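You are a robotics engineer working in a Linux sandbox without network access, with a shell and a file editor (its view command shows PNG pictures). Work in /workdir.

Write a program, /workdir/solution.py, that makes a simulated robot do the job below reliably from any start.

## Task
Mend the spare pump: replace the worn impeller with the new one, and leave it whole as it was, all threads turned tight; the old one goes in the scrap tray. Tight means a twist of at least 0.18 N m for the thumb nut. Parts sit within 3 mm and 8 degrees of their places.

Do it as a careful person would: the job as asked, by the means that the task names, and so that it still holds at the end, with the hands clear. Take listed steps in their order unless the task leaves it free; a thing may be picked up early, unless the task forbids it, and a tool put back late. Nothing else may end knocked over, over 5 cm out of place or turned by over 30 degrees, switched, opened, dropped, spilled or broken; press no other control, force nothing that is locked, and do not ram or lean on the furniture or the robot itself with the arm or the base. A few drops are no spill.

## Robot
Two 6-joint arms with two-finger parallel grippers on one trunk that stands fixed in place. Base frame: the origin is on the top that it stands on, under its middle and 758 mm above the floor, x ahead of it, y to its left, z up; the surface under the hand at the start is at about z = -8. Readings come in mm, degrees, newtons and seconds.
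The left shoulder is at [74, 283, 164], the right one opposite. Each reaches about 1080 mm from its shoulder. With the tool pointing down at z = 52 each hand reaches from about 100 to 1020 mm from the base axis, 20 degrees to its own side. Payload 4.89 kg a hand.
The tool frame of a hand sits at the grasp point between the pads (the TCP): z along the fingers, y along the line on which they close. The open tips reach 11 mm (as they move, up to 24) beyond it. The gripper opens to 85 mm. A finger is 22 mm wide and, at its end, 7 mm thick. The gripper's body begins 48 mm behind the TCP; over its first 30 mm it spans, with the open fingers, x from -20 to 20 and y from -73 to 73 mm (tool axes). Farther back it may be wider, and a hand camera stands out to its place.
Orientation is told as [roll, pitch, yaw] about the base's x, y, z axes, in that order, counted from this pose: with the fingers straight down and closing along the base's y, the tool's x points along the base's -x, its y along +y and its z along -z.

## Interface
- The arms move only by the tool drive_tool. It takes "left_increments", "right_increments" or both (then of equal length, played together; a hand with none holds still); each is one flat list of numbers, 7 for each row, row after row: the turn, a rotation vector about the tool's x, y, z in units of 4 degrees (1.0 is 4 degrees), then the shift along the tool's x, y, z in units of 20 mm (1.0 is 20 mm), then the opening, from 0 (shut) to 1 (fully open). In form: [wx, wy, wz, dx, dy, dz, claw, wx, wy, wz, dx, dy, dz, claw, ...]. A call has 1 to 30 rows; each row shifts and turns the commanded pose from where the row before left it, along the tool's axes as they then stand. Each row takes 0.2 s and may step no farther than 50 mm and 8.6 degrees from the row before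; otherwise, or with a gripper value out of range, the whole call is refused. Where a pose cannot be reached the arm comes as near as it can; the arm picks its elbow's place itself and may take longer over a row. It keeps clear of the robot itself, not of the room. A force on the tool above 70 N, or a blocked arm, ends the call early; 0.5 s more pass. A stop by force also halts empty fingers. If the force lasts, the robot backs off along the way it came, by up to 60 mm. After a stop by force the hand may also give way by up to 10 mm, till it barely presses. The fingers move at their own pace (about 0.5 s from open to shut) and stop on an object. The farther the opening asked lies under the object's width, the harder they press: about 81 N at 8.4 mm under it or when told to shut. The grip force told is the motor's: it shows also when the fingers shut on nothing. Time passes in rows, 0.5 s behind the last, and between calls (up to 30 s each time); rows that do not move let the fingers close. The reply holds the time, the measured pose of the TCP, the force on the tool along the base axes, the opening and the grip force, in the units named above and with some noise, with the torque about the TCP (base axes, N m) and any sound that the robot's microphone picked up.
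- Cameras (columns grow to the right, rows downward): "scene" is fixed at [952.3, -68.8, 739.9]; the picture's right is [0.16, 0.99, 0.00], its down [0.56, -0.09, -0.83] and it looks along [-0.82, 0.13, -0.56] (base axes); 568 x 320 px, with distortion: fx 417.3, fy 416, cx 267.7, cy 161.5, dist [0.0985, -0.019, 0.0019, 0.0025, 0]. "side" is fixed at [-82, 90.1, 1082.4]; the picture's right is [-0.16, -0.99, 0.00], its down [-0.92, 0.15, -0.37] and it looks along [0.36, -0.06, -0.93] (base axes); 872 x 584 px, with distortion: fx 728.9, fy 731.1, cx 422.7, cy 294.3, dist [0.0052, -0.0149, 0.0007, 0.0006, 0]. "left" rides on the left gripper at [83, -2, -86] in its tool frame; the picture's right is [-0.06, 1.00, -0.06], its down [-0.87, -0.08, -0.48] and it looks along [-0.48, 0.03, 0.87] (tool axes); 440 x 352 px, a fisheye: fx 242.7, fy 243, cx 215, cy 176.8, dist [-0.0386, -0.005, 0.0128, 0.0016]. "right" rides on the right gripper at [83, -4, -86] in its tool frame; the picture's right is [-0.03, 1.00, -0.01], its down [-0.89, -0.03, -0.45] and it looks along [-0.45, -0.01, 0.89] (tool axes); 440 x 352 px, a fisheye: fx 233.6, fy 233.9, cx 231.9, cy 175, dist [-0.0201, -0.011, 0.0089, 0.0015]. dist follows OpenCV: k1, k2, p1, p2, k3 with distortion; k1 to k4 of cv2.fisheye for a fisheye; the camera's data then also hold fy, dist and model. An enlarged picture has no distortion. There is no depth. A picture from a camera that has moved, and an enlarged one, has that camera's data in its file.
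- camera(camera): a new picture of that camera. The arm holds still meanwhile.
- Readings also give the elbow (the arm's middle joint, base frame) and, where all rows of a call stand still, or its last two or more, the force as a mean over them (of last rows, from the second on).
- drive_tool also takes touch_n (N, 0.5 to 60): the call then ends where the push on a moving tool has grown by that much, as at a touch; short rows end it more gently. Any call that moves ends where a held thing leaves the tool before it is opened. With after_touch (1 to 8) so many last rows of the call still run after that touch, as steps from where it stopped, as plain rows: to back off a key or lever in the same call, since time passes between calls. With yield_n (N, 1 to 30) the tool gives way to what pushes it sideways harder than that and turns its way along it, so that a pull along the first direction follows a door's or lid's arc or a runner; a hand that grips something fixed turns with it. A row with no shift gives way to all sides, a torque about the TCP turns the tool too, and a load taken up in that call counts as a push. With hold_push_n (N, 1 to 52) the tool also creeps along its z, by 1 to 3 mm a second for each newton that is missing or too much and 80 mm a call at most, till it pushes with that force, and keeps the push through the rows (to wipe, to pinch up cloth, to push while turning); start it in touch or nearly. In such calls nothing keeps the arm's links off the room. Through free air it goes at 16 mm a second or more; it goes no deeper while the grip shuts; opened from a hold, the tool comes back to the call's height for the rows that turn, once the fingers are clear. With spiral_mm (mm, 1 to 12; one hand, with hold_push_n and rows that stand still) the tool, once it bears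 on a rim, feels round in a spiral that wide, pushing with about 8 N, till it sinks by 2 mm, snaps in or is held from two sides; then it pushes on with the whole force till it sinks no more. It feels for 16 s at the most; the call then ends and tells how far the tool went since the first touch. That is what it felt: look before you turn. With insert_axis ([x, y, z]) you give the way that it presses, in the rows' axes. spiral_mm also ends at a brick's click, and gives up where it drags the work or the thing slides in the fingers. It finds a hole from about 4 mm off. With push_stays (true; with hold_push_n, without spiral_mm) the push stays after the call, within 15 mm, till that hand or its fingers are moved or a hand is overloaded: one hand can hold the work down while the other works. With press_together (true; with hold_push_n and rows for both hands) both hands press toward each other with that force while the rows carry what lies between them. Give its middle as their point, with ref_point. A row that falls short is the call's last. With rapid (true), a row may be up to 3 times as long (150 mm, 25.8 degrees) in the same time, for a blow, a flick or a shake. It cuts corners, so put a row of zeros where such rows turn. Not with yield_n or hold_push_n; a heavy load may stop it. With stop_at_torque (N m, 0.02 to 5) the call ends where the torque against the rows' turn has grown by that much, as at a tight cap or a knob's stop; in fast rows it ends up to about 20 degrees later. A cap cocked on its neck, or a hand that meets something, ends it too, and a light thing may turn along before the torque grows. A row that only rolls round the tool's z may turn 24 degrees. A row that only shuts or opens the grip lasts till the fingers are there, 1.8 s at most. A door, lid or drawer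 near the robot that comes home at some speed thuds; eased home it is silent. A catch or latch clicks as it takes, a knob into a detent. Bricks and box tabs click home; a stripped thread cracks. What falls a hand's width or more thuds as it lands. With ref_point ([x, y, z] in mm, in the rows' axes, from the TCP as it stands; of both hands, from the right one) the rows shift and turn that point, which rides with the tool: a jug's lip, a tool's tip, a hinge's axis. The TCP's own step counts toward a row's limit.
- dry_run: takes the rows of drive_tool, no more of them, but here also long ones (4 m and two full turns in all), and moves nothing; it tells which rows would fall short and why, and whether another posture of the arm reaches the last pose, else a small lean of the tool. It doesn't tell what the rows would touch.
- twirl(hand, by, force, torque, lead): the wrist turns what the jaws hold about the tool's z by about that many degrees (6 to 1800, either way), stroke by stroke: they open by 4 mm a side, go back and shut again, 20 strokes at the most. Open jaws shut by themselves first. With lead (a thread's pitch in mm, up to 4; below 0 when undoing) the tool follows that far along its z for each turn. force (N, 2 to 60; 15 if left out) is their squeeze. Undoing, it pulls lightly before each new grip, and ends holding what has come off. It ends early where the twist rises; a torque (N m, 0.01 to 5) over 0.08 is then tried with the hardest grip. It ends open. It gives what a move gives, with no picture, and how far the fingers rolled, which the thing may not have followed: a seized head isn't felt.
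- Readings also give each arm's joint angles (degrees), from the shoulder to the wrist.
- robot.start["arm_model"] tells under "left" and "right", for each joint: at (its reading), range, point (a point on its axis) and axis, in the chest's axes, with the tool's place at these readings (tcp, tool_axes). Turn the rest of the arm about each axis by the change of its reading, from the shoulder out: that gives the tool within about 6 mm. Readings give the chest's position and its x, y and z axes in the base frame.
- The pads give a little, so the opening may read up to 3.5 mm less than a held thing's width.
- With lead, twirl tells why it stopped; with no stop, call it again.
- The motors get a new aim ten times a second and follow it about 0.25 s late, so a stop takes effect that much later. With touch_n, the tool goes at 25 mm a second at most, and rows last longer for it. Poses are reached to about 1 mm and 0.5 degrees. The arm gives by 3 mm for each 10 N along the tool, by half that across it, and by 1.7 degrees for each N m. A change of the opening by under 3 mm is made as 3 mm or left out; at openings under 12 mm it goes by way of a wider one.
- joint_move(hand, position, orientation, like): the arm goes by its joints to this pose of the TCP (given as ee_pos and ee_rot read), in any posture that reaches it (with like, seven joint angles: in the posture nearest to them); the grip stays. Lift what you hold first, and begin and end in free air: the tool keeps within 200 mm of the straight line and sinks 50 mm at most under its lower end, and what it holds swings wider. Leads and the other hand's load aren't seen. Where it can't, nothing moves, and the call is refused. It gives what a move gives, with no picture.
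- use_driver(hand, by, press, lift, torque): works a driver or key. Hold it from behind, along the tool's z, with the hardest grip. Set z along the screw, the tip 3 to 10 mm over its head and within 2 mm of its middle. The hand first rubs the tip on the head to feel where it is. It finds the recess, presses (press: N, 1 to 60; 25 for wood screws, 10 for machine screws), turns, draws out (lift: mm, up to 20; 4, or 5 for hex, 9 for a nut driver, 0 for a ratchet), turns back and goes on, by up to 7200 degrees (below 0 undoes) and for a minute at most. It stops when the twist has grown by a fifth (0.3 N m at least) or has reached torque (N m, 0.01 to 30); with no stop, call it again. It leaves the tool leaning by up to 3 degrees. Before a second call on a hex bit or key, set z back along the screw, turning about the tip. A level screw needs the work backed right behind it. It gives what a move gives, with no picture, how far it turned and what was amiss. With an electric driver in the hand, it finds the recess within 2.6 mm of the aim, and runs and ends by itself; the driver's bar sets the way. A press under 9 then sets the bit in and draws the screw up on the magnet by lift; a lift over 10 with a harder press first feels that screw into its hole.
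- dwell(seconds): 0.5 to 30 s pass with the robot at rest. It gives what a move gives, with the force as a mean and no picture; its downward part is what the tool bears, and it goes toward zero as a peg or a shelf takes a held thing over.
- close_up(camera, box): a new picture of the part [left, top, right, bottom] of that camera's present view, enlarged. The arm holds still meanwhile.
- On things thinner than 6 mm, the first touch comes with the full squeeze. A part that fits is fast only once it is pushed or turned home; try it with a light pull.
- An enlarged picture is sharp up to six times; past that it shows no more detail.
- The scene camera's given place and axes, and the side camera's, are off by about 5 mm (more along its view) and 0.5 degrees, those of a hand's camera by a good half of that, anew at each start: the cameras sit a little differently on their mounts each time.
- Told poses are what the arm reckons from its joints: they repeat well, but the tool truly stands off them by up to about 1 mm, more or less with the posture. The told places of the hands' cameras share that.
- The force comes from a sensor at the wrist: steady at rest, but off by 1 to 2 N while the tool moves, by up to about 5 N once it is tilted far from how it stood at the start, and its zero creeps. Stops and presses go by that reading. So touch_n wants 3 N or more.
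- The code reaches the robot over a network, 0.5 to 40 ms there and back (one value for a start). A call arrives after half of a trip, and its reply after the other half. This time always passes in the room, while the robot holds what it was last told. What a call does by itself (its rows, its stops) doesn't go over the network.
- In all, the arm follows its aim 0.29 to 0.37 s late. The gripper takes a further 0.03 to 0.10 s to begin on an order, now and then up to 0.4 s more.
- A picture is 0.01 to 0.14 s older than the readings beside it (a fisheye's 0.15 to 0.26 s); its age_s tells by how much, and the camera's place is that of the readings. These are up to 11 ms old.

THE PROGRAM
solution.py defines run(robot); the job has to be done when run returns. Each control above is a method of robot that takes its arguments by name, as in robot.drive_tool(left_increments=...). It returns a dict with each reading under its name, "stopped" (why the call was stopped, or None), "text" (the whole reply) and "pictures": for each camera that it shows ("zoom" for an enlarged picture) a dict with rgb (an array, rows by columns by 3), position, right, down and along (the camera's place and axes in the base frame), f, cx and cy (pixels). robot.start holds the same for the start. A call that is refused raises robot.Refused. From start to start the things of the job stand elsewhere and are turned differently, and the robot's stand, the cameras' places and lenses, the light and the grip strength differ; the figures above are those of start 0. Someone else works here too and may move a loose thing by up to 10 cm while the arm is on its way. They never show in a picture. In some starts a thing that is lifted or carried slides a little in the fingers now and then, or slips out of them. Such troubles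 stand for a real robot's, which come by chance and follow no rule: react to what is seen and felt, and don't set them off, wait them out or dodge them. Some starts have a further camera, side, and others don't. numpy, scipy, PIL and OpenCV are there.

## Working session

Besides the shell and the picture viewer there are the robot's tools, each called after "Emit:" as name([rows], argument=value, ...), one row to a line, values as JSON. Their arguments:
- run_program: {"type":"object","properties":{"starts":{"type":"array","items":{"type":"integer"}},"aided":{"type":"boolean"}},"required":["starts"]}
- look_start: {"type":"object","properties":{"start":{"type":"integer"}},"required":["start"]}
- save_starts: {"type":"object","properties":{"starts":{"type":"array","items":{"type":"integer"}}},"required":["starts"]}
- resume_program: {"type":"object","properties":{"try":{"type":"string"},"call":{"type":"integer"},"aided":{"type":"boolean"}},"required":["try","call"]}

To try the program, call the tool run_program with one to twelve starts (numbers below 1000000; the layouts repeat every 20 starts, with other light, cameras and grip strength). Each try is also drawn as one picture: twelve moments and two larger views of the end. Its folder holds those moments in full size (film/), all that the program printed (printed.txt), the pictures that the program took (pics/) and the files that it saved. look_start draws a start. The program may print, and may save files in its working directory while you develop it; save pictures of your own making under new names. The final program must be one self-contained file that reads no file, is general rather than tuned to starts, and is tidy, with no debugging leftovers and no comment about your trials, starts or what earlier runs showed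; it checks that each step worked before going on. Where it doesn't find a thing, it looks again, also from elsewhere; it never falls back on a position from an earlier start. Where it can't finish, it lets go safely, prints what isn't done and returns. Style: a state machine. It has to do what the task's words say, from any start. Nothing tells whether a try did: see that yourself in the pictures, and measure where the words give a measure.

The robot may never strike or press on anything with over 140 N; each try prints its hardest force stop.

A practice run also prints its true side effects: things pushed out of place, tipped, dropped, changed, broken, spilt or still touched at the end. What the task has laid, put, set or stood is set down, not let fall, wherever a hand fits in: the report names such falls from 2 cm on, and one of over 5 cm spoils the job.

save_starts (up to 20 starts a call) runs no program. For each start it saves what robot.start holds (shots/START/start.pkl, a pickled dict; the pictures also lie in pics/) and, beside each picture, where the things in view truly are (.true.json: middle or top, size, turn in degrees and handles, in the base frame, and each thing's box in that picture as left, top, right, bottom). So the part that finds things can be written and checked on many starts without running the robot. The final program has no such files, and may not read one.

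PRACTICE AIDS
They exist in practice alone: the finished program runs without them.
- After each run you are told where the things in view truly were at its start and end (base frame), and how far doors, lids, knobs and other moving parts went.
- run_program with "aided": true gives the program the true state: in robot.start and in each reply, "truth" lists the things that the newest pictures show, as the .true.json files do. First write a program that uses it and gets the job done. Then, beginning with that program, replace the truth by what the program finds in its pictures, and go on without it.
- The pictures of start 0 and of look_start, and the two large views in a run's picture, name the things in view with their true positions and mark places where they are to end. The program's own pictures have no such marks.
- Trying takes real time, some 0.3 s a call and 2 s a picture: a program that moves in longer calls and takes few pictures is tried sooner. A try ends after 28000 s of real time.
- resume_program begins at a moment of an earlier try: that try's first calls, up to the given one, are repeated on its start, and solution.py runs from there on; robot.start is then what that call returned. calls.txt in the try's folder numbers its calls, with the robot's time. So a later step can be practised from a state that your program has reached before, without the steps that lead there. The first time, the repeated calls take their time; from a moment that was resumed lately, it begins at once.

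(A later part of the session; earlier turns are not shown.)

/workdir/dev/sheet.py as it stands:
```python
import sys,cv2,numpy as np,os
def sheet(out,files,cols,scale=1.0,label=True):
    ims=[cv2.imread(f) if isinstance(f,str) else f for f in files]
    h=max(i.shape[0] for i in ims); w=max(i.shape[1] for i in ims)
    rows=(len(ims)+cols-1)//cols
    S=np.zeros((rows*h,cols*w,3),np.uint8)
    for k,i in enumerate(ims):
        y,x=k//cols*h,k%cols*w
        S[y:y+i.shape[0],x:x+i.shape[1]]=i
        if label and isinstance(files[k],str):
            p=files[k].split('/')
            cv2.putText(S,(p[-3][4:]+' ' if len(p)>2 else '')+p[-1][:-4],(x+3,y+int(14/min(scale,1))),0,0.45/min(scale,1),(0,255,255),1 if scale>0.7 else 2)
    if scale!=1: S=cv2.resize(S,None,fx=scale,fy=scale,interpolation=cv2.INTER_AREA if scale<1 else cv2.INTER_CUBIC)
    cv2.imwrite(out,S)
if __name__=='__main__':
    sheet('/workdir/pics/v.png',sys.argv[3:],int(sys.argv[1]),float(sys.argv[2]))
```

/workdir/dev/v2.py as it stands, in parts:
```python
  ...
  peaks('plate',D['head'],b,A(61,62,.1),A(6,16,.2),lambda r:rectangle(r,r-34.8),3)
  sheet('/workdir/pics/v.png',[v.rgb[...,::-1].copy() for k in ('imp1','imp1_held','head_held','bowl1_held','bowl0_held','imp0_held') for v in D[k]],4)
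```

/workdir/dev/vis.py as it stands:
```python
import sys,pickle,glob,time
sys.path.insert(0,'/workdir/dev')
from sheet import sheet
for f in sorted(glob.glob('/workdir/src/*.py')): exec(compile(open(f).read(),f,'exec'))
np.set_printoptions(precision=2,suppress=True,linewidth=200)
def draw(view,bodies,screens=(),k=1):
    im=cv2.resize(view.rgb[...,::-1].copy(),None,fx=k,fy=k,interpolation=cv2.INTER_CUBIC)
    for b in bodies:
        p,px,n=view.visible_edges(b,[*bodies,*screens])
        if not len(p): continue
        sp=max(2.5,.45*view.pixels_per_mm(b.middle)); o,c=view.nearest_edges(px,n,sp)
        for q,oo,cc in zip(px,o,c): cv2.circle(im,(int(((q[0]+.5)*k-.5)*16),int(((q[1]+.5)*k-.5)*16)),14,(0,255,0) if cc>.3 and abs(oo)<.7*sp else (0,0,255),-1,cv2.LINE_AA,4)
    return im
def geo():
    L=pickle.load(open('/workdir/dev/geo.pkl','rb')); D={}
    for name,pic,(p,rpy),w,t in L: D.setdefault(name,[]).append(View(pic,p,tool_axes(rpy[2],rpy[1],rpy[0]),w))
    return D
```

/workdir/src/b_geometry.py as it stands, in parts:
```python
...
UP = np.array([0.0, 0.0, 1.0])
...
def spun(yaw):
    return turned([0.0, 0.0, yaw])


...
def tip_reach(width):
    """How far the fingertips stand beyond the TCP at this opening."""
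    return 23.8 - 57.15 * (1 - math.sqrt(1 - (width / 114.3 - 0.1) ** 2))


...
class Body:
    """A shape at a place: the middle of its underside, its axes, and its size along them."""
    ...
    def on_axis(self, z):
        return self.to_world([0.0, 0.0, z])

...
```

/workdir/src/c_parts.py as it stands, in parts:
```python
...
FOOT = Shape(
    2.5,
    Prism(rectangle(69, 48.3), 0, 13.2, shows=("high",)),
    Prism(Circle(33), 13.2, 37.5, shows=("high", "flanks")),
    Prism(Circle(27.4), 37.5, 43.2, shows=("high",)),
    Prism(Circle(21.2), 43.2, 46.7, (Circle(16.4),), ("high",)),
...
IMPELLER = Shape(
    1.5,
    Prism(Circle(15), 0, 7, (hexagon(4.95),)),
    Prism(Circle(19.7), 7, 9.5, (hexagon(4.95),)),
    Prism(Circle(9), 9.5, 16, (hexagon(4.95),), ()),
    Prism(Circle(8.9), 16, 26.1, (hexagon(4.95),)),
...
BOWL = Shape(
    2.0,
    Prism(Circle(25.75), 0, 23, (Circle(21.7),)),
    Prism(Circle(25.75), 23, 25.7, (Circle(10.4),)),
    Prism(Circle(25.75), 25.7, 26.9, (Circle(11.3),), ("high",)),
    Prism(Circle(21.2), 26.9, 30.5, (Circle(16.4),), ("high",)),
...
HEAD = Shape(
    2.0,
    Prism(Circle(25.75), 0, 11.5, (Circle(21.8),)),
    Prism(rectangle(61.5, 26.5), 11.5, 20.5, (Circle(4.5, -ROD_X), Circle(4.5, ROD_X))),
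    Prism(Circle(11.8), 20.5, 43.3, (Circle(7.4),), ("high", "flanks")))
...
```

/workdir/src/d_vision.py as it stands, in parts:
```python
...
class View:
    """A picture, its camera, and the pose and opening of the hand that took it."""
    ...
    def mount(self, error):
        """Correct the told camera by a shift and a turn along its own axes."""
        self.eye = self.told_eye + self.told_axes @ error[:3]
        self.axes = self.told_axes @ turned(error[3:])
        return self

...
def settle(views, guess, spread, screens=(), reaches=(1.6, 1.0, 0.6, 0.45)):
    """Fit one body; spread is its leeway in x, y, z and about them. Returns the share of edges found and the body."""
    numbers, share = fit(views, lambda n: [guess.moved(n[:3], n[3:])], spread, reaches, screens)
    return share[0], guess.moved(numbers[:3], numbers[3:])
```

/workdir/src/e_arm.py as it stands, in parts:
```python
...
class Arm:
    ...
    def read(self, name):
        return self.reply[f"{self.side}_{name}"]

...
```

Emit:
run_program(starts=[0,1,2,3,4,5,8,9,10,11,12,14], aided=true)

```text
start 0: the program ran to its end; ended at 26 s after 24 calls; force stops 0; side effects: none; picture: runs/012_start0/film.png
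truly, at the start (base frame, mm): spare pump foot middle [226.0, 86.0, 68.0], turned -146.0 degrees; impeller middle [204.0, -75.0, 13.0], turned 151.0 degrees; stage bowl middle [226.0, 86.0, 62.0], turned -146.0 degrees; stage bowl middle [226.0, 86.0, 91.0], turned -146.0 degrees; pump head middle [226.0, 86.0, 125.0], turned -146.0 degrees; thumb nut middle [265.0, 112.0, 135.0], turned 136.0 degrees; thumb nut middle [187.0, 60.0, 133.0], turned -44.0 degrees; scrap top [119.0, -225.0, 4.0], turned 80.0 degrees; spare pump leaflet middle [429.0, -286.0, 118.0], turned -107.0 degrees; grey primer tin middle [577.0, 124.0, 63.0], turned -66.0 degrees
truly, at the end (base frame, mm): spare pump foot middle [226.0, 86.0, 68.0], turned -146.0 degrees; impeller middle [204.0, -75.0, 13.0], turned 151.0 degrees; stage bowl middle [226.0, 86.0, 62.0], turned -146.0 degrees; stage bowl middle [226.0, 86.0, 91.0], turned -146.0 degrees; pump head middle [226.0, 86.0, 125.0], turned -146.0 degrees; thumb nut middle [265.0, 112.0, 135.0], turned 136.0 degrees; thumb nut middle [187.0, 60.0, 133.0], turned -44.0 degrees; scrap top [119.0, -225.0, 4.0], turned 80.0 degrees; scrap tray middle [119.0, -225.0, 13.0], turned 80.0 degrees; spare pump leaflet middle [429.0, -286.0, 118.0], turned -107.0 degrees; pump parts board middle [240.0, 60.0, -4.0], turned -106.0 degrees
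None [-211.1 -887.3  430. ] [-134.5, 5.5, 0.0, 72.0, 77.5, 89.8, -0.2] [36.1, -454.0, 587.0]
ok | ok | ok | ok |

start 1: the program ran to its end; ended at 25 s after 24 calls; force stops 0; side effects: none; picture: runs/012_start1/film.png
truly, at the start (base frame, mm): spare pump foot middle [225.0, 33.0, 74.0], turned -84.0 degrees; impeller middle [237.0, 151.0, 19.0], turned -26.0 degrees; stage bowl middle [225.0, 33.0, 68.0], turned -84.0 degrees; stage bowl middle [225.0, 33.0, 97.0], turned -84.0 degrees; pump head middle [225.0, 32.0, 132.0], turned -84.0 degrees; thumb nut middle [219.0, 82.0, 141.0], turned -102.0 degrees; thumb nut middle [230.0, -17.0, 138.0], turned -84.0 degrees; scrap top [207.0, -237.0, 9.0], turned -8.0 degrees; spare pump leaflet middle [494.0, -213.0, 124.0], turned -92.0 degrees; sprats tin middle [510.0, 117.0, 47.0], turned -155.0 degrees; scrap tray middle [207.0, -237.0, 17.0], turned -8.0 degrees
truly, at the end (base frame, mm): spare pump foot middle [225.0, 33.0, 74.0], turned -84.0 degrees; impeller middle [237.0, 151.0, 19.0], turned -26.0 degrees; stage bowl middle [225.0, 33.0, 68.0], turned -84.0 degrees; stage bowl middle [225.0, 33.0, 97.0], turned -84.0 degrees; pump head middle [225.0, 32.0, 132.0], turned -84.0 degrees; thumb nut middle [219.0, 82.0, 141.0], turned -102.0 degrees; thumb nut middle [230.0, -17.0, 138.0], turned -84.0 degrees; scrap top [207.0, -237.0, 9.0], turned -8.0 degrees; scrap tray middle [207.0, -237.0, 17.0], turned -8.0 degrees; spare pump leaflet middle [494.0, -213.0, 124.0], turned -92.0 degrees; pump parts board middle [257.0, 73.0, 1.0], turned -92.0 degrees; jam board middle [218.0, -328.0, -165.0], turned -89.0 degrees
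None [-210.5 -886.9  429.3] [-134.5, 5.3, 0.0, 72.3, 77.7, 89.8, -0.3] [37.0, -452.9, 587.0]
ok | ok | ok | ok |

start 2: the program ran to its end; ended at 28 s after 24 calls; force stops 0; side effects: none; picture: runs/012_start2/film.png
truly, at the start (base frame, mm): spare pump foot middle [308.0, -80.0, 65.0], turned -85.0 degrees; impeller middle [290.0, 90.0, 13.0], turned 51.0 degrees; stage bowl middle [308.0, -80.0, 60.0], turned -85.0 degrees; stage bowl middle [308.0, -80.0, 86.0], turned -85.0 degrees; pump head middle [308.0, -80.0, 119.0], turned -85.0 degrees; thumb nut middle [303.0, -32.0, 128.0], turned -159.0 degrees; thumb nut middle [312.0, -128.0, 128.0], turned 89.0 degrees; scrap top [232.0, -271.0, 4.0], turned 85.0 degrees; spare pump leaflet middle [539.0, -194.0, 121.0], turned -92.0 degrees; preserve jar middle [601.0, 363.0, 106.0], turned -36.0 degrees
truly, at the end (base frame, mm): spare pump foot middle [308.0, -80.0, 65.0], turned -85.0 degrees; impeller middle [290.0, 90.0, 13.0], turned 51.0 degrees; stage bowl middle [308.0, -80.0, 60.0], turned -85.0 degrees; stage bowl middle [308.0, -80.0, 86.0], turned -85.0 degrees; pump head middle [308.0, -80.0, 119.0], turned -85.0 degrees; thumb nut middle [303.0, -32.0, 128.0], turned -159.0 degrees; thumb nut middle [312.0, -128.0, 128.0], turned 89.0 degrees; scrap top [232.0, -271.0, 4.0], turned 85.0 degrees; scrap tray middle [232.0, -271.0, 12.0], turned 85.0 degrees; spare pump leaflet middle [539.0, -194.0, 121.0], turned -92.0 degrees; pump parts board middle [290.0, 34.0, -4.0], turned -91.0 degrees
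None [-210.3 -887.3  430.8] [-134.5, 5.5, 0.0, 71.8, 77.2, 89.8, 0.0] [36.0, -453.8, 587.1]
ok | ok | ok | ok |

start 3: the program ran to its end; ended at 28 s after 24 calls; force stops 0; side effects: none; picture: runs/012_start3/film.png
truly, at the start (base frame, mm): spare pump foot middle [240.0, 15.0, 62.0], turned -80.0 degrees; impeller middle [307.0, 235.0, 13.0], turned -66.0 degrees; stage bowl middle [240.0, 15.0, 57.0], turned -80.0 degrees; stage bowl middle [240.0, 15.0, 82.0], turned -80.0 degrees; pump head middle [240.0, 14.0, 114.0], turned -80.0 degrees; thumb nut middle [232.0, 60.0, 121.0], turned 19.0 degrees; thumb nut middle [248.0, -30.0, 120.0], turned -80.0 degrees; scrap top [189.0, -234.0, 4.0], turned -100.0 degrees; spare pump leaflet middle [487.0, -199.0, 115.0], turned -92.0 degrees; preserve jar middle [562.0, 510.0, 102.0], turned 5.0 degrees; scrap tray middle [189.0, -234.0, 13.0], turned -100.0 degrees
truly, at the end (base frame, mm): spare pump foot middle [240.0, 15.0, 62.0], turned -80.0 degrees; impeller middle [307.0, 235.0, 13.0], turned -66.0 degrees; stage bowl middle [240.0, 15.0, 57.0], turned -80.0 degrees; stage bowl middle [240.0, 15.0, 82.0], turned -80.0 degrees; pump head middle [240.0, 14.0, 114.0], turned -80.0 degrees; thumb nut middle [232.0, 60.0, 121.0], turned 19.0 degrees; thumb nut middle [248.0, -30.0, 120.0], turned -80.0 degrees; scrap top [189.0, -234.0, 4.0], turned -100.0 degrees; scrap tray middle [189.0, -234.0, 13.0], turned -100.0 degrees; spare pump leaflet middle [487.0, -199.0, 115.0], turned -92.0 degrees; pump parts board middle [264.0, 67.0, -3.0], turned -94.0 degrees
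None [-211.  -886.5  430.5] [-134.5, 5.3, 0.0, 72.1, 77.5, 89.9, 0.0] [37.0, -453.1, 587.1]
ok | ok | ok | ok |

start 4: the program ran to its end; ended at 29 s after 24 calls; force stops 0; side effects: none; picture: runs/012_start4/film.png
truly, at the start (base frame, mm): spare pump foot middle [343.0, 52.0, 68.0], turned -101.0 degrees; impeller middle [272.0, 275.0, 19.0], turned -86.0 degrees; stage bowl middle [343.0, 52.0, 62.0], turned -101.0 degrees; stage bowl middle [343.0, 52.0, 88.0], turned -101.0 degrees; pump head middle [343.0, 52.0, 118.0], turned -101.0 degrees; thumb nut middle [352.0, 98.0, 126.0], turned -177.0 degrees; thumb nut middle [334.0, 7.0, 125.0], turned -101.0 degrees; scrap top [276.0, -163.0, 11.0], turned -179.0 degrees; spare pump leaflet middle [565.0, -152.0, 124.0], turned -97.0 degrees; scrap tray middle [276.0, -163.0, 19.0], turned -179.0 degrees
truly, at the end (base frame, mm): spare pump foot middle [343.0, 52.0, 68.0], turned -101.0 degrees; impeller middle [272.0, 275.0, 19.0], turned -86.0 degrees; stage bowl middle [343.0, 52.0, 62.0], turned -101.0 degrees; stage bowl middle [343.0, 52.0, 88.0], turned -101.0 degrees; pump head middle [343.0, 52.0, 118.0], turned -101.0 degrees; thumb nut middle [352.0, 98.0, 126.0], turned -177.0 degrees; thumb nut middle [334.0, 7.0, 125.0], turned -101.0 degrees; scrap top [276.0, -163.0, 11.0], turned -179.0 degrees; scrap tray middle [276.0, -163.0, 19.0], turned -179.0 degrees; spare pump leaflet middle [565.0, -152.0, 124.0], turned -97.0 degrees; pump parts board middle [326.0, 141.0, 3.0], turned -91.0 degrees
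None [-209.7 -887.8  430.5] [-134.3, 5.3, 0.0, 72.1, 77.6, 89.9, 0.1] [37.0, -453.0, 586.8]
ok | ok | ok | ok |

start 5: the program ran to its end; ended at 27 s after 24 calls; force stops 0; side effects: none; picture: runs/012_start5/film.png
truly, at the start (base frame, mm): spare pump foot middle [352.0, 74.0, 63.0], turned -72.0 degrees; stage bowl middle [351.0, 74.0, 58.0], turned -72.0 degrees; impeller middle [345.0, -113.0, 13.0], turned -58.0 degrees; stage bowl middle [351.0, 74.0, 84.0], turned -72.0 degrees; pump head middle [352.0, 73.0, 116.0], turned -72.0 degrees; thumb nut middle [337.0, 119.0, 124.0], turned 74.0 degrees; thumb nut middle [366.0, 29.0, 122.0], turned -72.0 degrees; scrap top [255.0, -72.0, 4.0], turned -141.0 degrees; spare pump leaflet middle [607.0, -220.0, 119.0], turned -80.0 degrees; sprats tin middle [567.0, 266.0, 42.0], turned -77.0 degrees; pump parts board middle [314.0, -7.0, -4.0], turned -81.0 degrees
truly, at the end (base frame, mm): spare pump foot middle [352.0, 74.0, 63.0], turned -72.0 degrees; stage bowl middle [351.0, 74.0, 58.0], turned -72.0 degrees; impeller middle [345.0, -113.0, 13.0], turned -58.0 degrees; stage bowl middle [351.0, 74.0, 84.0], turned -72.0 degrees; pump head middle [352.0, 73.0, 116.0], turned -72.0 degrees; thumb nut middle [337.0, 119.0, 124.0], turned 74.0 degrees; thumb nut middle [366.0, 29.0, 122.0], turned -72.0 degrees; scrap top [255.0, -72.0, 4.0], turned -141.0 degrees; scrap tray middle [255.0, -72.0, 13.0], turned -141.0 degrees; pump parts board middle [314.0, -7.0, -4.0], turned -81.0 degrees; spare pump leaflet middle [607.0, -220.0, 119.0], turned -80.0 degrees
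None [-210.4 -886.9  430.9] [-134.5, 5.5, 0.0, 71.8, 77.0, 89.9, -0.3] [36.1, -454.0, 586.9]
ok | ok | ok | ok |

start 8: the program ran to its end; ended at 28 s after 24 calls; force stops 0; side effects: none; picture: runs/012_start8/film.png
truly, at the start (base frame, mm): spare pump foot middle [347.0, 30.0, 67.0], turned -111.0 degrees; impeller middle [222.0, 211.0, 14.0], turned 19.0 degrees; stage bowl middle [346.0, 30.0, 61.0], turned -111.0 degrees; stage bowl middle [346.0, 30.0, 89.0], turned -111.0 degrees; pump head middle [346.0, 30.0, 122.0], turned -111.0 degrees; thumb nut middle [364.0, 76.0, 129.0], turned -111.0 degrees; thumb nut middle [329.0, -16.0, 129.0], turned -111.0 degrees; scrap top [330.0, -297.0, 5.0], turned -170.0 degrees; preserve jar middle [587.0, 298.0, 50.0], turned 22.0 degrees; spare pump leaflet middle [582.0, -168.0, 121.0], turned -84.0 degrees; starch bottle middle [493.0, 497.0, 109.0], turned -92.0 degrees; scrap tray middle [330.0, -297.0, 14.0], turned -170.0 degrees
truly, at the end (base frame, mm): spare pump foot middle [347.0, 30.0, 67.0], turned -111.0 degrees; impeller middle [222.0, 211.0, 14.0], turned 19.0 degrees; stage bowl middle [346.0, 30.0, 61.0], turned -111.0 degrees; stage bowl middle [346.0, 30.0, 89.0], turned -111.0 degrees; pump head middle [346.0, 30.0, 122.0], turned -111.0 degrees; thumb nut middle [364.0, 76.0, 129.0], turned -111.0 degrees; thumb nut middle [329.0, -16.0, 129.0], turned -111.0 degrees; scrap top [330.0, -297.0, 5.0], turned -170.0 degrees; scrap tray middle [330.0, -297.0, 14.0], turned -170.0 degrees; spare pump leaflet middle [582.0, -168.0, 121.0], turned -84.0 degrees; pump parts board middle [313.0, 12.0, -3.0], turned -80.0 degrees
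None [-210.9 -888.2  430.5] [-134.3, 5.5, 0.0, 71.9, 77.5, 90.0, -0.2] [36.1, -453.9, 587.0]
ok | ok | ok | ok |

start 9: the program ran to its end; ended at 28 s after 24 calls; force stops 0; side effects: none; picture: runs/012_start9/film.png
truly, at the start (base frame, mm): spare pump foot middle [319.0, -28.0, 73.0], turned -78.0 degrees; impeller middle [252.0, 221.0, 19.0], turned -84.0 degrees; stage bowl middle [319.0, -28.0, 67.0], turned -78.0 degrees; stage bowl middle [319.0, -28.0, 95.0], turned -78.0 degrees; pump head middle [319.0, -28.0, 128.0], turned -78.0 degrees; thumb nut middle [308.0, 21.0, 135.0], turned -78.0 degrees; thumb nut middle [329.0, -77.0, 135.0], turned -78.0 degrees; scrap top [288.0, -260.0, 10.0], turned 94.0 degrees; spare pump leaflet middle [618.0, -238.0, 127.0], turned -85.0 degrees; pump parts board middle [318.0, 49.0, 2.0], turned -86.0 degrees; scrap tray middle [288.0, -260.0, 19.0], turned 94.0 degrees
truly, at the end (base frame, mm): spare pump foot middle [319.0, -28.0, 73.0], turned -78.0 degrees; impeller middle [252.0, 221.0, 19.0], turned -84.0 degrees; stage bowl middle [319.0, -28.0, 67.0], turned -78.0 degrees; stage bowl middle [319.0, -28.0, 95.0], turned -78.0 degrees; pump head middle [319.0, -28.0, 128.0], turned -78.0 degrees; thumb nut middle [308.0, 21.0, 135.0], turned -78.0 degrees; thumb nut middle [329.0, -77.0, 135.0], turned -78.0 degrees; scrap top [288.0, -260.0, 10.0], turned 94.0 degrees; scrap tray middle [288.0, -260.0, 19.0], turned 94.0 degrees; spare pump leaflet middle [618.0, -238.0, 127.0], turned -85.0 degrees; pump parts board middle [318.0, 49.0, 2.0], turned -86.0 degrees
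None [-208.7 -887.4  430.3] [-134.2, 5.3, 0.0, 72.2, 77.6, 90.2, 0.2] [38.0, -452.9, 586.9]
ok | ok | ok | ok |

start 10: the program ran to its end; ended at 28 s after 24 calls; force stops 0; side effects: none; picture: runs/012_start10/film.png
truly, at the start (base frame, mm): spare pump foot middle [211.0, -24.0, 68.0], turned -145.0 degrees; impeller middle [186.0, 141.0, 15.0], turned -89.0 degrees; stage bowl middle [210.0, -23.0, 62.0], turned -145.0 degrees; stage bowl middle [210.0, -23.0, 90.0], turned -145.0 degrees; pump head middle [210.0, -23.0, 123.0], turned -145.0 degrees; thumb nut middle [248.0, 3.0, 131.0], turned 158.0 degrees; thumb nut middle [173.0, -50.0, 132.0], turned -127.0 degrees; scrap top [149.0, -280.0, 5.0], turned 87.0 degrees; spare pump leaflet middle [434.0, -240.0, 117.0], turned -91.0 degrees; light bulb box middle [516.0, 235.0, 40.0], turned -169.0 degrees
truly, at the end (base frame, mm): spare pump foot middle [211.0, -24.0, 68.0], turned -145.0 degrees; impeller middle [186.0, 141.0, 15.0], turned -89.0 degrees; stage bowl middle [210.0, -23.0, 62.0], turned -145.0 degrees; stage bowl middle [210.0, -23.0, 90.0], turned -145.0 degrees; pump head middle [210.0, -23.0, 123.0], turned -145.0 degrees; thumb nut middle [248.0, 3.0, 131.0], turned 158.0 degrees; thumb nut middle [173.0, -50.0, 132.0], turned -127.0 degrees; scrap top [149.0, -280.0, 5.0], turned 87.0 degrees; scrap tray middle [149.0, -280.0, 14.0], turned 87.0 degrees; spare pump leaflet middle [434.0, -240.0, 117.0], turned -91.0 degrees; pump parts board middle [213.0, 0.0, -3.0], turned -93.0 degrees
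None [-208.7 -888.7  430.3] [-134.2, 5.7, 0.0, 71.7, 77.1, 90.1, 0.1] [36.1, -455.1, 587.0]
ok | ok | ok | ok |

start 11: the program ran to its end; ended at 28 s after 24 calls; force stops 0; side effects: none; picture: runs/012_start11/film.png
truly, at the start (base frame, mm): spare pump foot middle [275.0, -21.0, 69.0], turned -65.0 degrees; impeller middle [315.0, 230.0, 18.0], turned 157.0 degrees; stage bowl middle [275.0, -21.0, 63.0], turned -65.0 degrees; stage bowl middle [275.0, -21.0, 89.0], turned -65.0 degrees; pump head middle [275.0, -21.0, 121.0], turned -65.0 degrees; thumb nut middle [255.0, 22.0, 129.0], turned 178.0 degrees; thumb nut middle [295.0, -64.0, 130.0], turned -111.0 degrees; scrap top [182.0, -237.0, 9.0], turned 81.0 degrees; starch bottle middle [494.0, 50.0, 111.0], turned -50.0 degrees; putty carton middle [538.0, 186.0, 92.0], turned 7.0 degrees; spare pump leaflet middle [489.0, -270.0, 123.0], turned -101.0 degrees; pump parts board middle [260.0, 55.0, 2.0], turned -97.0 degrees
truly, at the end (base frame, mm): spare pump foot middle [275.0, -21.0, 69.0], turned -65.0 degrees; impeller middle [315.0, 230.0, 18.0], turned 157.0 degrees; stage bowl middle [275.0, -21.0, 63.0], turned -65.0 degrees; stage bowl middle [275.0, -21.0, 89.0], turned -65.0 degrees; pump head middle [275.0, -21.0, 121.0], turned -65.0 degrees; thumb nut middle [255.0, 22.0, 129.0], turned 178.0 degrees; thumb nut middle [295.0, -64.0, 130.0], turned -111.0 degrees; scrap top [182.0, -237.0, 9.0], turned 81.0 degrees; scrap tray middle [182.0, -237.0, 18.0], turned 81.0 degrees; spare pump leaflet middle [489.0, -270.0, 123.0], turned -101.0 degrees; pump parts board middle [260.0, 55.0, 2.0], turned -97.0 degrees; jam board middle [178.0, -293.0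, -165.0], turned -101.0 degrees; starch bottle middle [494.0, 50.0, 111.0], turned -50.0 degrees
None [-210.6 -886.9  429.6] [-134.6, 5.4, 0.0, 72.2, 77.5, 89.7, -0.1] [37.1, -452.9, 587.0]
ok | ok | ok | ok |

start 12: the program ran to its end; ended at 28 s after 24 calls; force stops 0; side effects: none; picture: runs/012_start12/film.png
truly, at the start (base frame, mm): spare pump foot middle [318.0, -51.0, 73.0], turned -49.0 degrees; impeller middle [291.0, 111.0, 19.0], turned -132.0 degrees; stage bowl middle [318.0, -51.0, 67.0], turned -49.0 degrees; stage bowl middle [318.0, -51.0, 95.0], turned -49.0 degrees; pump head middle [318.0, -51.0, 128.0], turned -49.0 degrees; thumb nut middle [286.0, -15.0, 136.0], turned 55.0 degrees; thumb nut middle [349.0, -88.0, 137.0], turned 51.0 degrees; scrap top [285.0, -285.0, 9.0], turned 88.0 degrees; light bulb box middle [532.0, 69.0, 45.0], turned 14.0 degrees; spare pump leaflet middle [599.0, -285.0, 123.0], turned -79.0 degrees; preserve jar middle [526.0, 378.0, 109.0], turned -49.0 degrees; scrap tray middle [285.0, -285.0, 17.0], turned 88.0 degrees; pump parts board middle [295.0, -9.0, 2.0], turned -82.0 degrees
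truly, at the end (base frame, mm): spare pump foot middle [318.0, -51.0, 73.0], turned -49.0 degrees; impeller middle [291.0, 111.0, 19.0], turned -132.0 degrees; stage bowl middle [318.0, -51.0, 67.0], turned -49.0 degrees; stage bowl middle [318.0, -51.0, 95.0], turned -49.0 degrees; pump head middle [318.0, -51.0, 128.0], turned -49.0 degrees; thumb nut middle [286.0, -15.0, 136.0], turned 55.0 degrees; thumb nut middle [349.0, -88.0, 137.0], turned 51.0 degrees; scrap top [285.0, -285.0, 9.0], turned 88.0 degrees; scrap tray middle [285.0, -285.0, 17.0], turned 88.0 degrees; spare pump leaflet middle [599.0, -285.0, 123.0], turned -79.0 degrees; pump parts board middle [295.0, -9.0, 2.0], turned -82.0 degrees
None [-209.  -888.8  430.6] [-134.1, 5.5, 0.0, 71.9, 77.6, 90.1, 0.4] [37.1, -454.2, 586.9]
ok | ok | ok | ok |

start 14: the program ran to its end; ended at 27 s after 24 calls; force stops 0; side effects: none; picture: runs/012_start14/film.png
truly, at the start (base frame, mm): spare pump foot middle [319.0, 118.0, 70.0], turned -97.0 degrees; impeller middle [272.0, -11.0, 20.0], turned -173.0 degrees; stage bowl middle [319.0, 118.0, 64.0], turned -97.0 degrees; stage bowl middle [319.0, 118.0, 90.0], turned -97.0 degrees; pump head middle [319.0, 117.0, 122.0], turned -97.0 degrees; thumb nut middle [324.0, 166.0, 130.0], turned -125.0 degrees; thumb nut middle [313.0, 71.0, 128.0], turned -97.0 degrees; scrap top [293.0, -306.0, 11.0], turned -75.0 degrees; light bulb box middle [485.0, 433.0, 45.0], turned 93.0 degrees; spare pump leaflet middle [566.0, -205.0, 122.0], turned -86.0 degrees; pump parts board middle [294.0, -21.0, 3.0], turned -80.0 degrees
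truly, at the end (base frame, mm): spare pump foot middle [319.0, 118.0, 70.0], turned -97.0 degrees; impeller middle [272.0, -11.0, 20.0], turned -173.0 degrees; stage bowl middle [319.0, 118.0, 64.0], turned -97.0 degrees; stage bowl middle [319.0, 118.0, 90.0], turned -97.0 degrees; pump head middle [319.0, 117.0, 122.0], turned -97.0 degrees; thumb nut middle [324.0, 166.0, 130.0], turned -125.0 degrees; thumb nut middle [313.0, 71.0, 128.0], turned -97.0 degrees; scrap top [293.0, -306.0, 11.0], turned -75.0 degrees; scrap tray middle [293.0, -306.0, 19.0], turned -75.0 degrees; spare pump leaflet middle [566.0, -205.0, 122.0], turned -86.0 degrees; pump parts board middle [294.0, -21.0, 3.0], turned -80.0 degrees
None [-210.3 -888.   430.5] [-134.5, 5.7, 0.0, 71.6, 77.0, 89.6, -0.4] [35.1, -454.9, 587.0]
ok | ok | ok | ok |
```

Emit:
run_program(starts=[16,17,18,19], aided=true)

```text
start 16: the program ran to its end; ended at 28 s after 24 calls; force stops 0; side effects: none; picture: runs/013_start16/film.png
truly, at the start (base frame, mm): spare pump foot middle [381.0, -134.0, 60.0], turned -92.0 degrees; stage bowl middle [381.0, -134.0, 55.0], turned -92.0 degrees; impeller middle [338.0, 82.0, 11.0], turned 179.0 degrees; stage bowl middle [381.0, -134.0, 80.0], turned -92.0 degrees; pump head middle [381.0, -133.0, 111.0], turned -92.0 degrees; thumb nut middle [382.0, -88.0, 118.0], turned -92.0 degrees; thumb nut middle [379.0, -180.0, 118.0], turned 50.0 degrees; scrap top [318.0, -283.0, 2.0], turned -84.0 degrees; spare pump leaflet middle [591.0, -199.0, 114.0], turned -83.0 degrees; pump parts board middle [308.0, 1.0, -5.0], turned -80.0 degrees
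truly, at the end (base frame, mm): spare pump foot middle [381.0, -134.0, 60.0], turned -92.0 degrees; pump head middle [381.0, -133.0, 111.0], turned -92.0 degrees; thumb nut middle [382.0, -88.0, 118.0], turned -92.0 degrees; thumb nut middle [379.0, -180.0, 118.0], turned 50.0 degrees; scrap top [318.0, -283.0, 2.0], turned -84.0 degrees; scrap tray middle [318.0, -283.0, 11.0], turned -84.0 degrees; spare pump leaflet middle [591.0, -199.0, 114.0], turned -83.0 degrees; pump parts board middle [308.0, 1.0, -5.0], turned -80.0 degrees
None [-208.7 -888.9  431. ] [-134.2, 5.5, 0.0, 71.8, 77.3, 89.9, 0.2] [36.0, -454.0, 587.0]
ok | ok | ok | ok |

start 17: the program ran to its end; ended at 28 s after 24 calls; force stops 0; side effects: none; picture: runs/013_start17/film.png
truly, at the start (base frame, mm): spare pump foot middle [316.0, -8.0, 64.0], turned -61.0 degrees; impeller middle [207.0, 202.0, 17.0], turned 81.0 degrees; stage bowl middle [315.0, -8.0, 59.0], turned -61.0 degrees; stage bowl middle [315.0, -8.0, 83.0], turned -61.0 degrees; pump head middle [315.0, -8.0, 112.0], turned -61.0 degrees; thumb nut middle [294.0, 31.0, 120.0], turned -89.0 degrees; thumb nut middle [337.0, -47.0, 120.0], turned 52.0 degrees; scrap top [294.0, -268.0, 10.0], turned -161.0 degrees; tomato seedling middle [498.0, 186.0, 55.0], turned 159.0 degrees; spare pump leaflet middle [569.0, -102.0, 120.0], turned -77.0 degrees; pump parts board middle [288.0, 38.0, 2.0], turned -81.0 degrees
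truly, at the end (base frame, mm): spare pump foot middle [316.0, -8.0, 64.0], turned -61.0 degrees; impeller middle [207.0, 202.0, 17.0], turned 81.0 degrees; stage bowl middle [315.0, -8.0, 59.0], turned -61.0 degrees; stage bowl middle [315.0, -8.0, 83.0], turned -61.0 degrees; pump head middle [315.0, -8.0, 112.0], turned -61.0 degrees; thumb nut middle [294.0, 31.0, 120.0], turned -89.0 degrees; thumb nut middle [337.0, -47.0, 120.0], turned 52.0 degrees; scrap top [294.0, -268.0, 10.0], turned -161.0 degrees; scrap tray middle [294.0, -268.0, 19.0], turned -161.0 degrees; spare pump leaflet middle [569.0, -102.0, 120.0], turned -77.0 degrees; pump parts board middle [288.0, 38.0, 2.0], turned -81.0 degrees
None [-209.9 -887.7  429.6] [-134.5, 5.4, 0.0, 72.2, 77.5, 89.6, -0.2] [36.9, -453.0, 587.2]
ok | ok | ok | ok |

start 18: the program ran to its end; ended at 27 s after 24 calls; force stops 0; side effects: none; picture: runs/013_start18/film.png
truly, at the start (base frame, mm): spare pump foot middle [278.0, 82.0, 72.0], turned -76.0 degrees; stage bowl middle [277.0, 82.0, 66.0], turned -76.0 degrees; impeller middle [287.0, 269.0, 15.0], turned -156.0 degrees; stage bowl middle [277.0, 82.0, 95.0], turned -76.0 degrees; pump head middle [277.0, 81.0, 131.0], turned -76.0 degrees; thumb nut middle [265.0, 129.0, 140.0], turned -86.0 degrees; thumb nut middle [289.0, 34.0, 138.0], turned -76.0 degrees; scrap top [267.0, -152.0, 5.0], turned 165.0 degrees; spare pump leaflet middle [585.0, -143.0, 121.0], turned -84.0 degrees; scrap tray middle [267.0, -152.0, 15.0], turned 165.0 degrees
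truly, at the end (base frame, mm): spare pump foot middle [278.0, 82.0, 72.0], turned -76.0 degrees; stage bowl middle [277.0, 82.0, 66.0], turned -76.0 degrees; impeller middle [287.0, 269.0, 15.0], turned -156.0 degrees; stage bowl middle [277.0, 82.0, 95.0], turned -76.0 degrees; pump head middle [277.0, 81.0, 131.0], turned -76.0 degrees; thumb nut middle [265.0, 129.0, 140.0], turned -86.0 degrees; thumb nut middle [289.0, 34.0, 138.0], turned -76.0 degrees; scrap top [267.0, -152.0, 5.0], turned 165.0 degrees; scrap tray middle [267.0, -152.0, 15.0], turned 165.0 degrees; spare pump leaflet middle [585.0, -143.0, 121.0], turned -84.0 degrees; pump parts board middle [287.0, 131.0, -3.0], turned -88.0 degrees
None [-210.  -886.8  429.8] [-134.5, 5.4, 0.0, 72.1, 77.5, 89.9, 0.2] [37.1, -453.0, 587.0]
ok | ok | ok | ok |

start 19: the program ran to its end; ended at 28 s after 24 calls; force stops 0; side effects: none; picture: runs/013_start19/film.png
truly, at the start (base frame, mm): spare pump foot middle [322.0, -109.0, 62.0], turned -78.0 degrees; impeller middle [279.0, 22.0, 14.0], turned -132.0 degrees; stage bowl middle [321.0, -110.0, 57.0], turned -78.0 degrees; stage bowl middle [321.0, -110.0, 82.0], turned -78.0 degrees; pump head middle [321.0, -110.0, 112.0], turned -78.0 degrees; thumb nut middle [311.0, -63.0, 118.0], turned -78.0 degrees; thumb nut middle [331.0, -156.0, 118.0], turned -78.0 degrees; scrap top [283.0, -289.0, 6.0], turned 106.0 degrees; starch bottle middle [543.0, 106.0, 108.0], turned -137.0 degrees; putty carton middle [316.0, -500.0, 89.0], turned -31.0 degrees; spare pump leaflet middle [541.0, -234.0, 120.0], turned -85.0 degrees; scrap tray middle [283.0, -289.0, 14.0], turned 106.0 degrees
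truly, at the end (base frame, mm): spare pump foot middle [322.0, -109.0, 62.0], turned -78.0 degrees; impeller middle [279.0, 22.0, 14.0], turned -132.0 degrees; stage bowl middle [321.0, -110.0, 57.0], turned -78.0 degrees; pump head middle [321.0, -110.0, 112.0], turned -78.0 degrees; thumb nut middle [311.0, -63.0, 118.0], turned -78.0 degrees; thumb nut middle [331.0, -156.0, 118.0], turned -78.0 degrees; scrap top [283.0, -289.0, 6.0], turned 106.0 degrees; scrap tray middle [283.0, -289.0, 14.0], turned 106.0 degrees; putty carton middle [316.0, -500.0, 89.0], turned -31.0 degrees; spare pump leaflet middle [541.0, -234.0, 120.0], turned -85.0 degrees; pump parts board middle [286.0, 16.0, -2.0], turned -84.0 degrees
None [-208.8 -887.7  429.9] [-134.2, 5.6, 0.0, 71.9, 77.2, 90.2, 0.0] [36.1, -454.1, 587.0]
ok | ok | ok | ok |
```

```bash
cd /workdir && cat >> dev/vis.py <<'E'
def survey(s):
    f=sorted(glob.glob(f'/workdir/runs/01[123]_start{s}/log.pkl'))[-1]
    log,T,tr=pickle.load(open(f,'rb')); D={}
    for tag,pic,tcp,axes,w in log: D.setdefault(tag,[]).append(View(pic,tcp,axes,w))
    return D,T
E
cat > dev/s1.py <<'E'
exec(open('/workdir/dev/vis.py').read())
ims=[]
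for s in range(20):
    D,T=survey(s); im=D['survey'][0].rgb[...,::-1].copy(); cv2.putText(im,str(s),(5,20),0,.7,(0,255,255),2); ims.append(im); print(im.shape,D['survey'][0].fisheye is not None,D['survey'][0].focal,D['ring'][0].rgb.shape,end=';')
sheet('pics/v.png',ims,5,0.85)
E
python3 dev/s1.py
```

```text
(352, 440, 3) True [242.7 243. ] (440, 440, 3);(352, 440, 3) True [235.  235.3] (440, 440, 3);(352, 440, 3) True [235.6 235.8] (440, 440, 3);(352, 440, 3) True [248.6 248.9] (440, 440, 3);(352, 440, 3) True [225.9 226.2] (440, 440, 3);(352, 440, 3) True [229.5 229.8] (440, 440, 3);(352, 440, 3) True [236.6 236.9] (440, 440, 3);(352, 440, 3) True [231.1 231.4] (440, 440, 3);(352, 440, 3) True [226.4 226.7] (440, 440, 3);(352, 440, 3) True [242.  242.3] (440, 440, 3);(352, 440, 3) True [229.5 229.7] (440, 440, 3);(352, 440, 3) True [252.6 252.9] (440, 440, 3);(352, 440, 3) True [237.8 238.1] (440, 440, 3);(352, 440, 3) True [230.8 231. ] (440, 440, 3);(352, 440, 3) True [236.3 236.6] (440, 440, 3);(352, 440, 3) True [233.  233.3] (440, 440, 3);(352, 440, 3) True [240.  240.2] (440, 440, 3);(352, 440, 3) True [220.9 221.1] (440, 440, 3);(352, 440, 3) True [238.9 239.2] (440, 440, 3);(352, 440, 3) True [250.6 250.9] (440, 440, 3);
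```

View /workdir/pics/v.png

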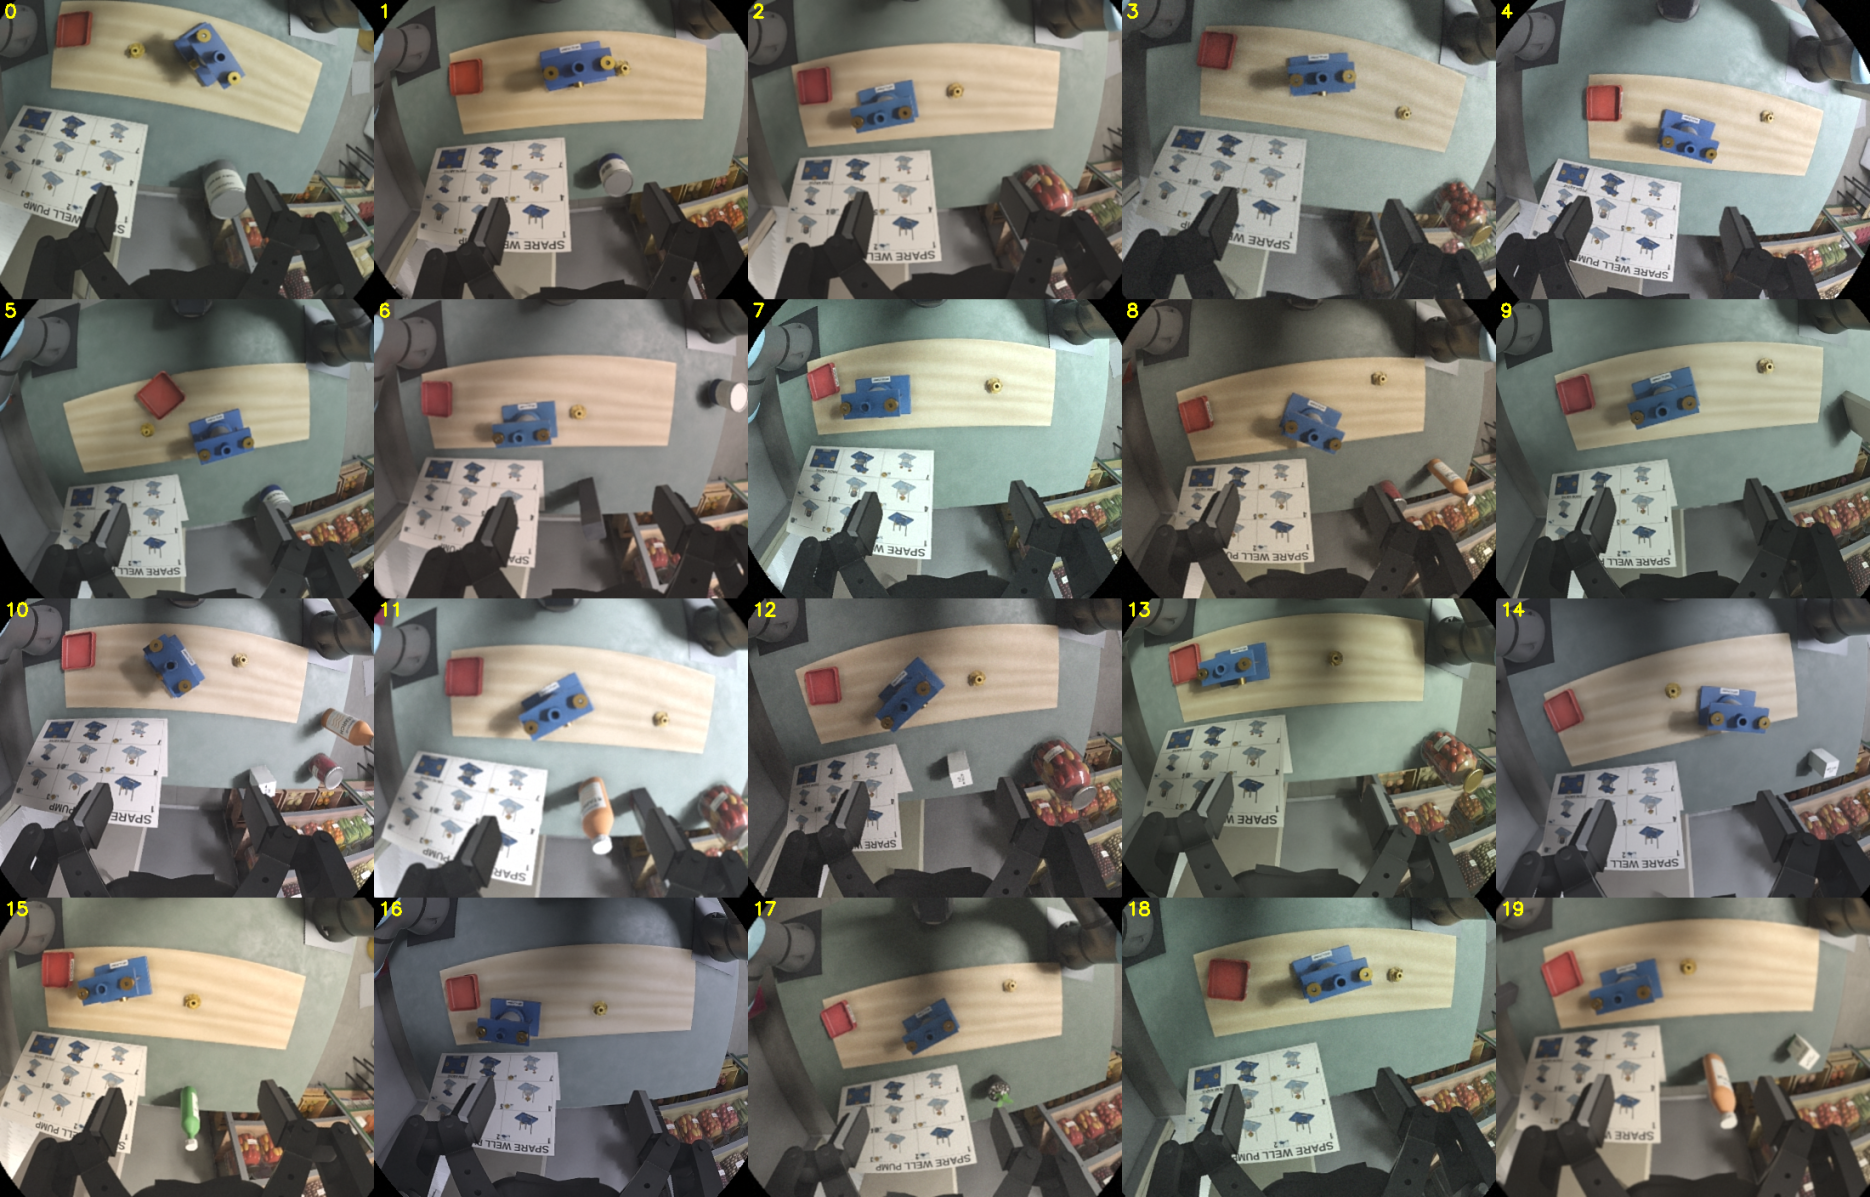

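```bash
cd /workdir && cat > dev/s2.py <<'E'
exec(open('/workdir/dev/vis.py').read())
D=geo(); print({k:len(v) for k,v in D.items()})
S=np.array([.975,.975,1.05]); M=np.array([-.5,-.55,-.45,.16,.27,.06])
for k in D:
    for v in D[k]: v.mount(M)
foot=Body(FOOT,np.array([226,86,0.]),spun(-146),S)
t=time.time(); sh,foot=settle(D['foot']+D['footw'],foot,[2,2,2,.01,.01,2],reaches=(2.5,1.6,1,.6,.45)); print(sh,foot.origin,foot.yaw,time.time()-t)
ims=[draw(v,[foot]) for v in (D['foot'][0],D['footw'][0])]
def on(shape,z): return Body(shape,foot.on_axis(z),foot.axes,S)
stack=[foot]
for k,shape,z in (('imp0',IMPELLER,43.1),('bowl0',BOWL,43.1),('imp1',IMPELLER,70.05),('bowl1',BOWL,70.05),('head',HEAD,97)):
    sh,b=settle(D[k],on(shape,z),[1,1,1,.01,.01,3 if shape is not BOWL else .01],stack); print(k,sh,b.origin-on(shape,z).origin,b.yaw)
    if k in('imp0','imp1','bowl0','head'): ims.append(draw(D[k][0],[b],stack))
    stack.append(b)
for k,shape,dz in (('imp0_held',IMPELLER,17),('imp1_held',IMPELLER,17),('bowl0_held',BOWL,15),('head_held',HEAD,11)):
    v=D[k][0]; f=v.fingers; w=2*(f.shape.prisms[3].outline.corners[0][1]+.6)
    g=Body(shape,f.origin-UP*(tip_reach(w)+dz),foot.axes,S)
    sh,b=settle([v],g,[1,.3,1,1,1,3 if shape is not BOWL else .01]); print(k,w,sh,b.origin-g.origin,b.yaw,b.tilt)
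    ims.append(draw(v,[b]))
sheet('pics/v.png',ims,4,1.05)
E
python3 dev/s2.py
```

```text
{'nut': 3, 'head': 6, 'head_held': 1, 'head_free': 2, 'bowl1': 3, 'bowl1_held': 1, 'bowl1_free': 2, 'imp1': 3, 'imp1_held': 1, 'imp1_free': 2, 'bowl0': 3, 'bowl0_held': 1, 'bowl0_free': 2, 'imp0': 3, 'imp0_held': 1, 'imp0_free': 2, 'foot': 3, 'footw': 3}
0.719690199582961 [226.03  86.11  -0.06] -145.97610204826097 0.19546079635620117
imp0 0.7243994943109987 [-0.2  -0.03 -0.69] -147.50251953046134
bowl0 0.8906394810009268 [0.03 0.02 0.23] -145.97610204822712
imp1 0.7374562427071178 [ 0.17  0.1  -0.39] -146.78334755930328
bowl1 0.8342105263157895 [-0.05 -0.06 -0.03] -145.9761020488857
head 0.889974293059126 [-0.15  0.14 -0.18] -146.16378733273186
imp0_held 17.3 0.532608695652174 [ 0.57  0.07 -0.31] -146.0368774838342 0.2619508890166182
imp1_held 17.3 0.4098360655737705 [ 0.23  0.15 -0.41] -146.76662214454126 0.5471676917205576
bowl0_held 50.400000000000006 0.7922437673130194 [ 0.29  0.15 -1.49] -145.97629957464187 0.21652449565956314
head_held 52.5 0.7636363636363637 [ 0.09 -0.19 -0.79] -146.00032376784085 0.4688684979087557
```

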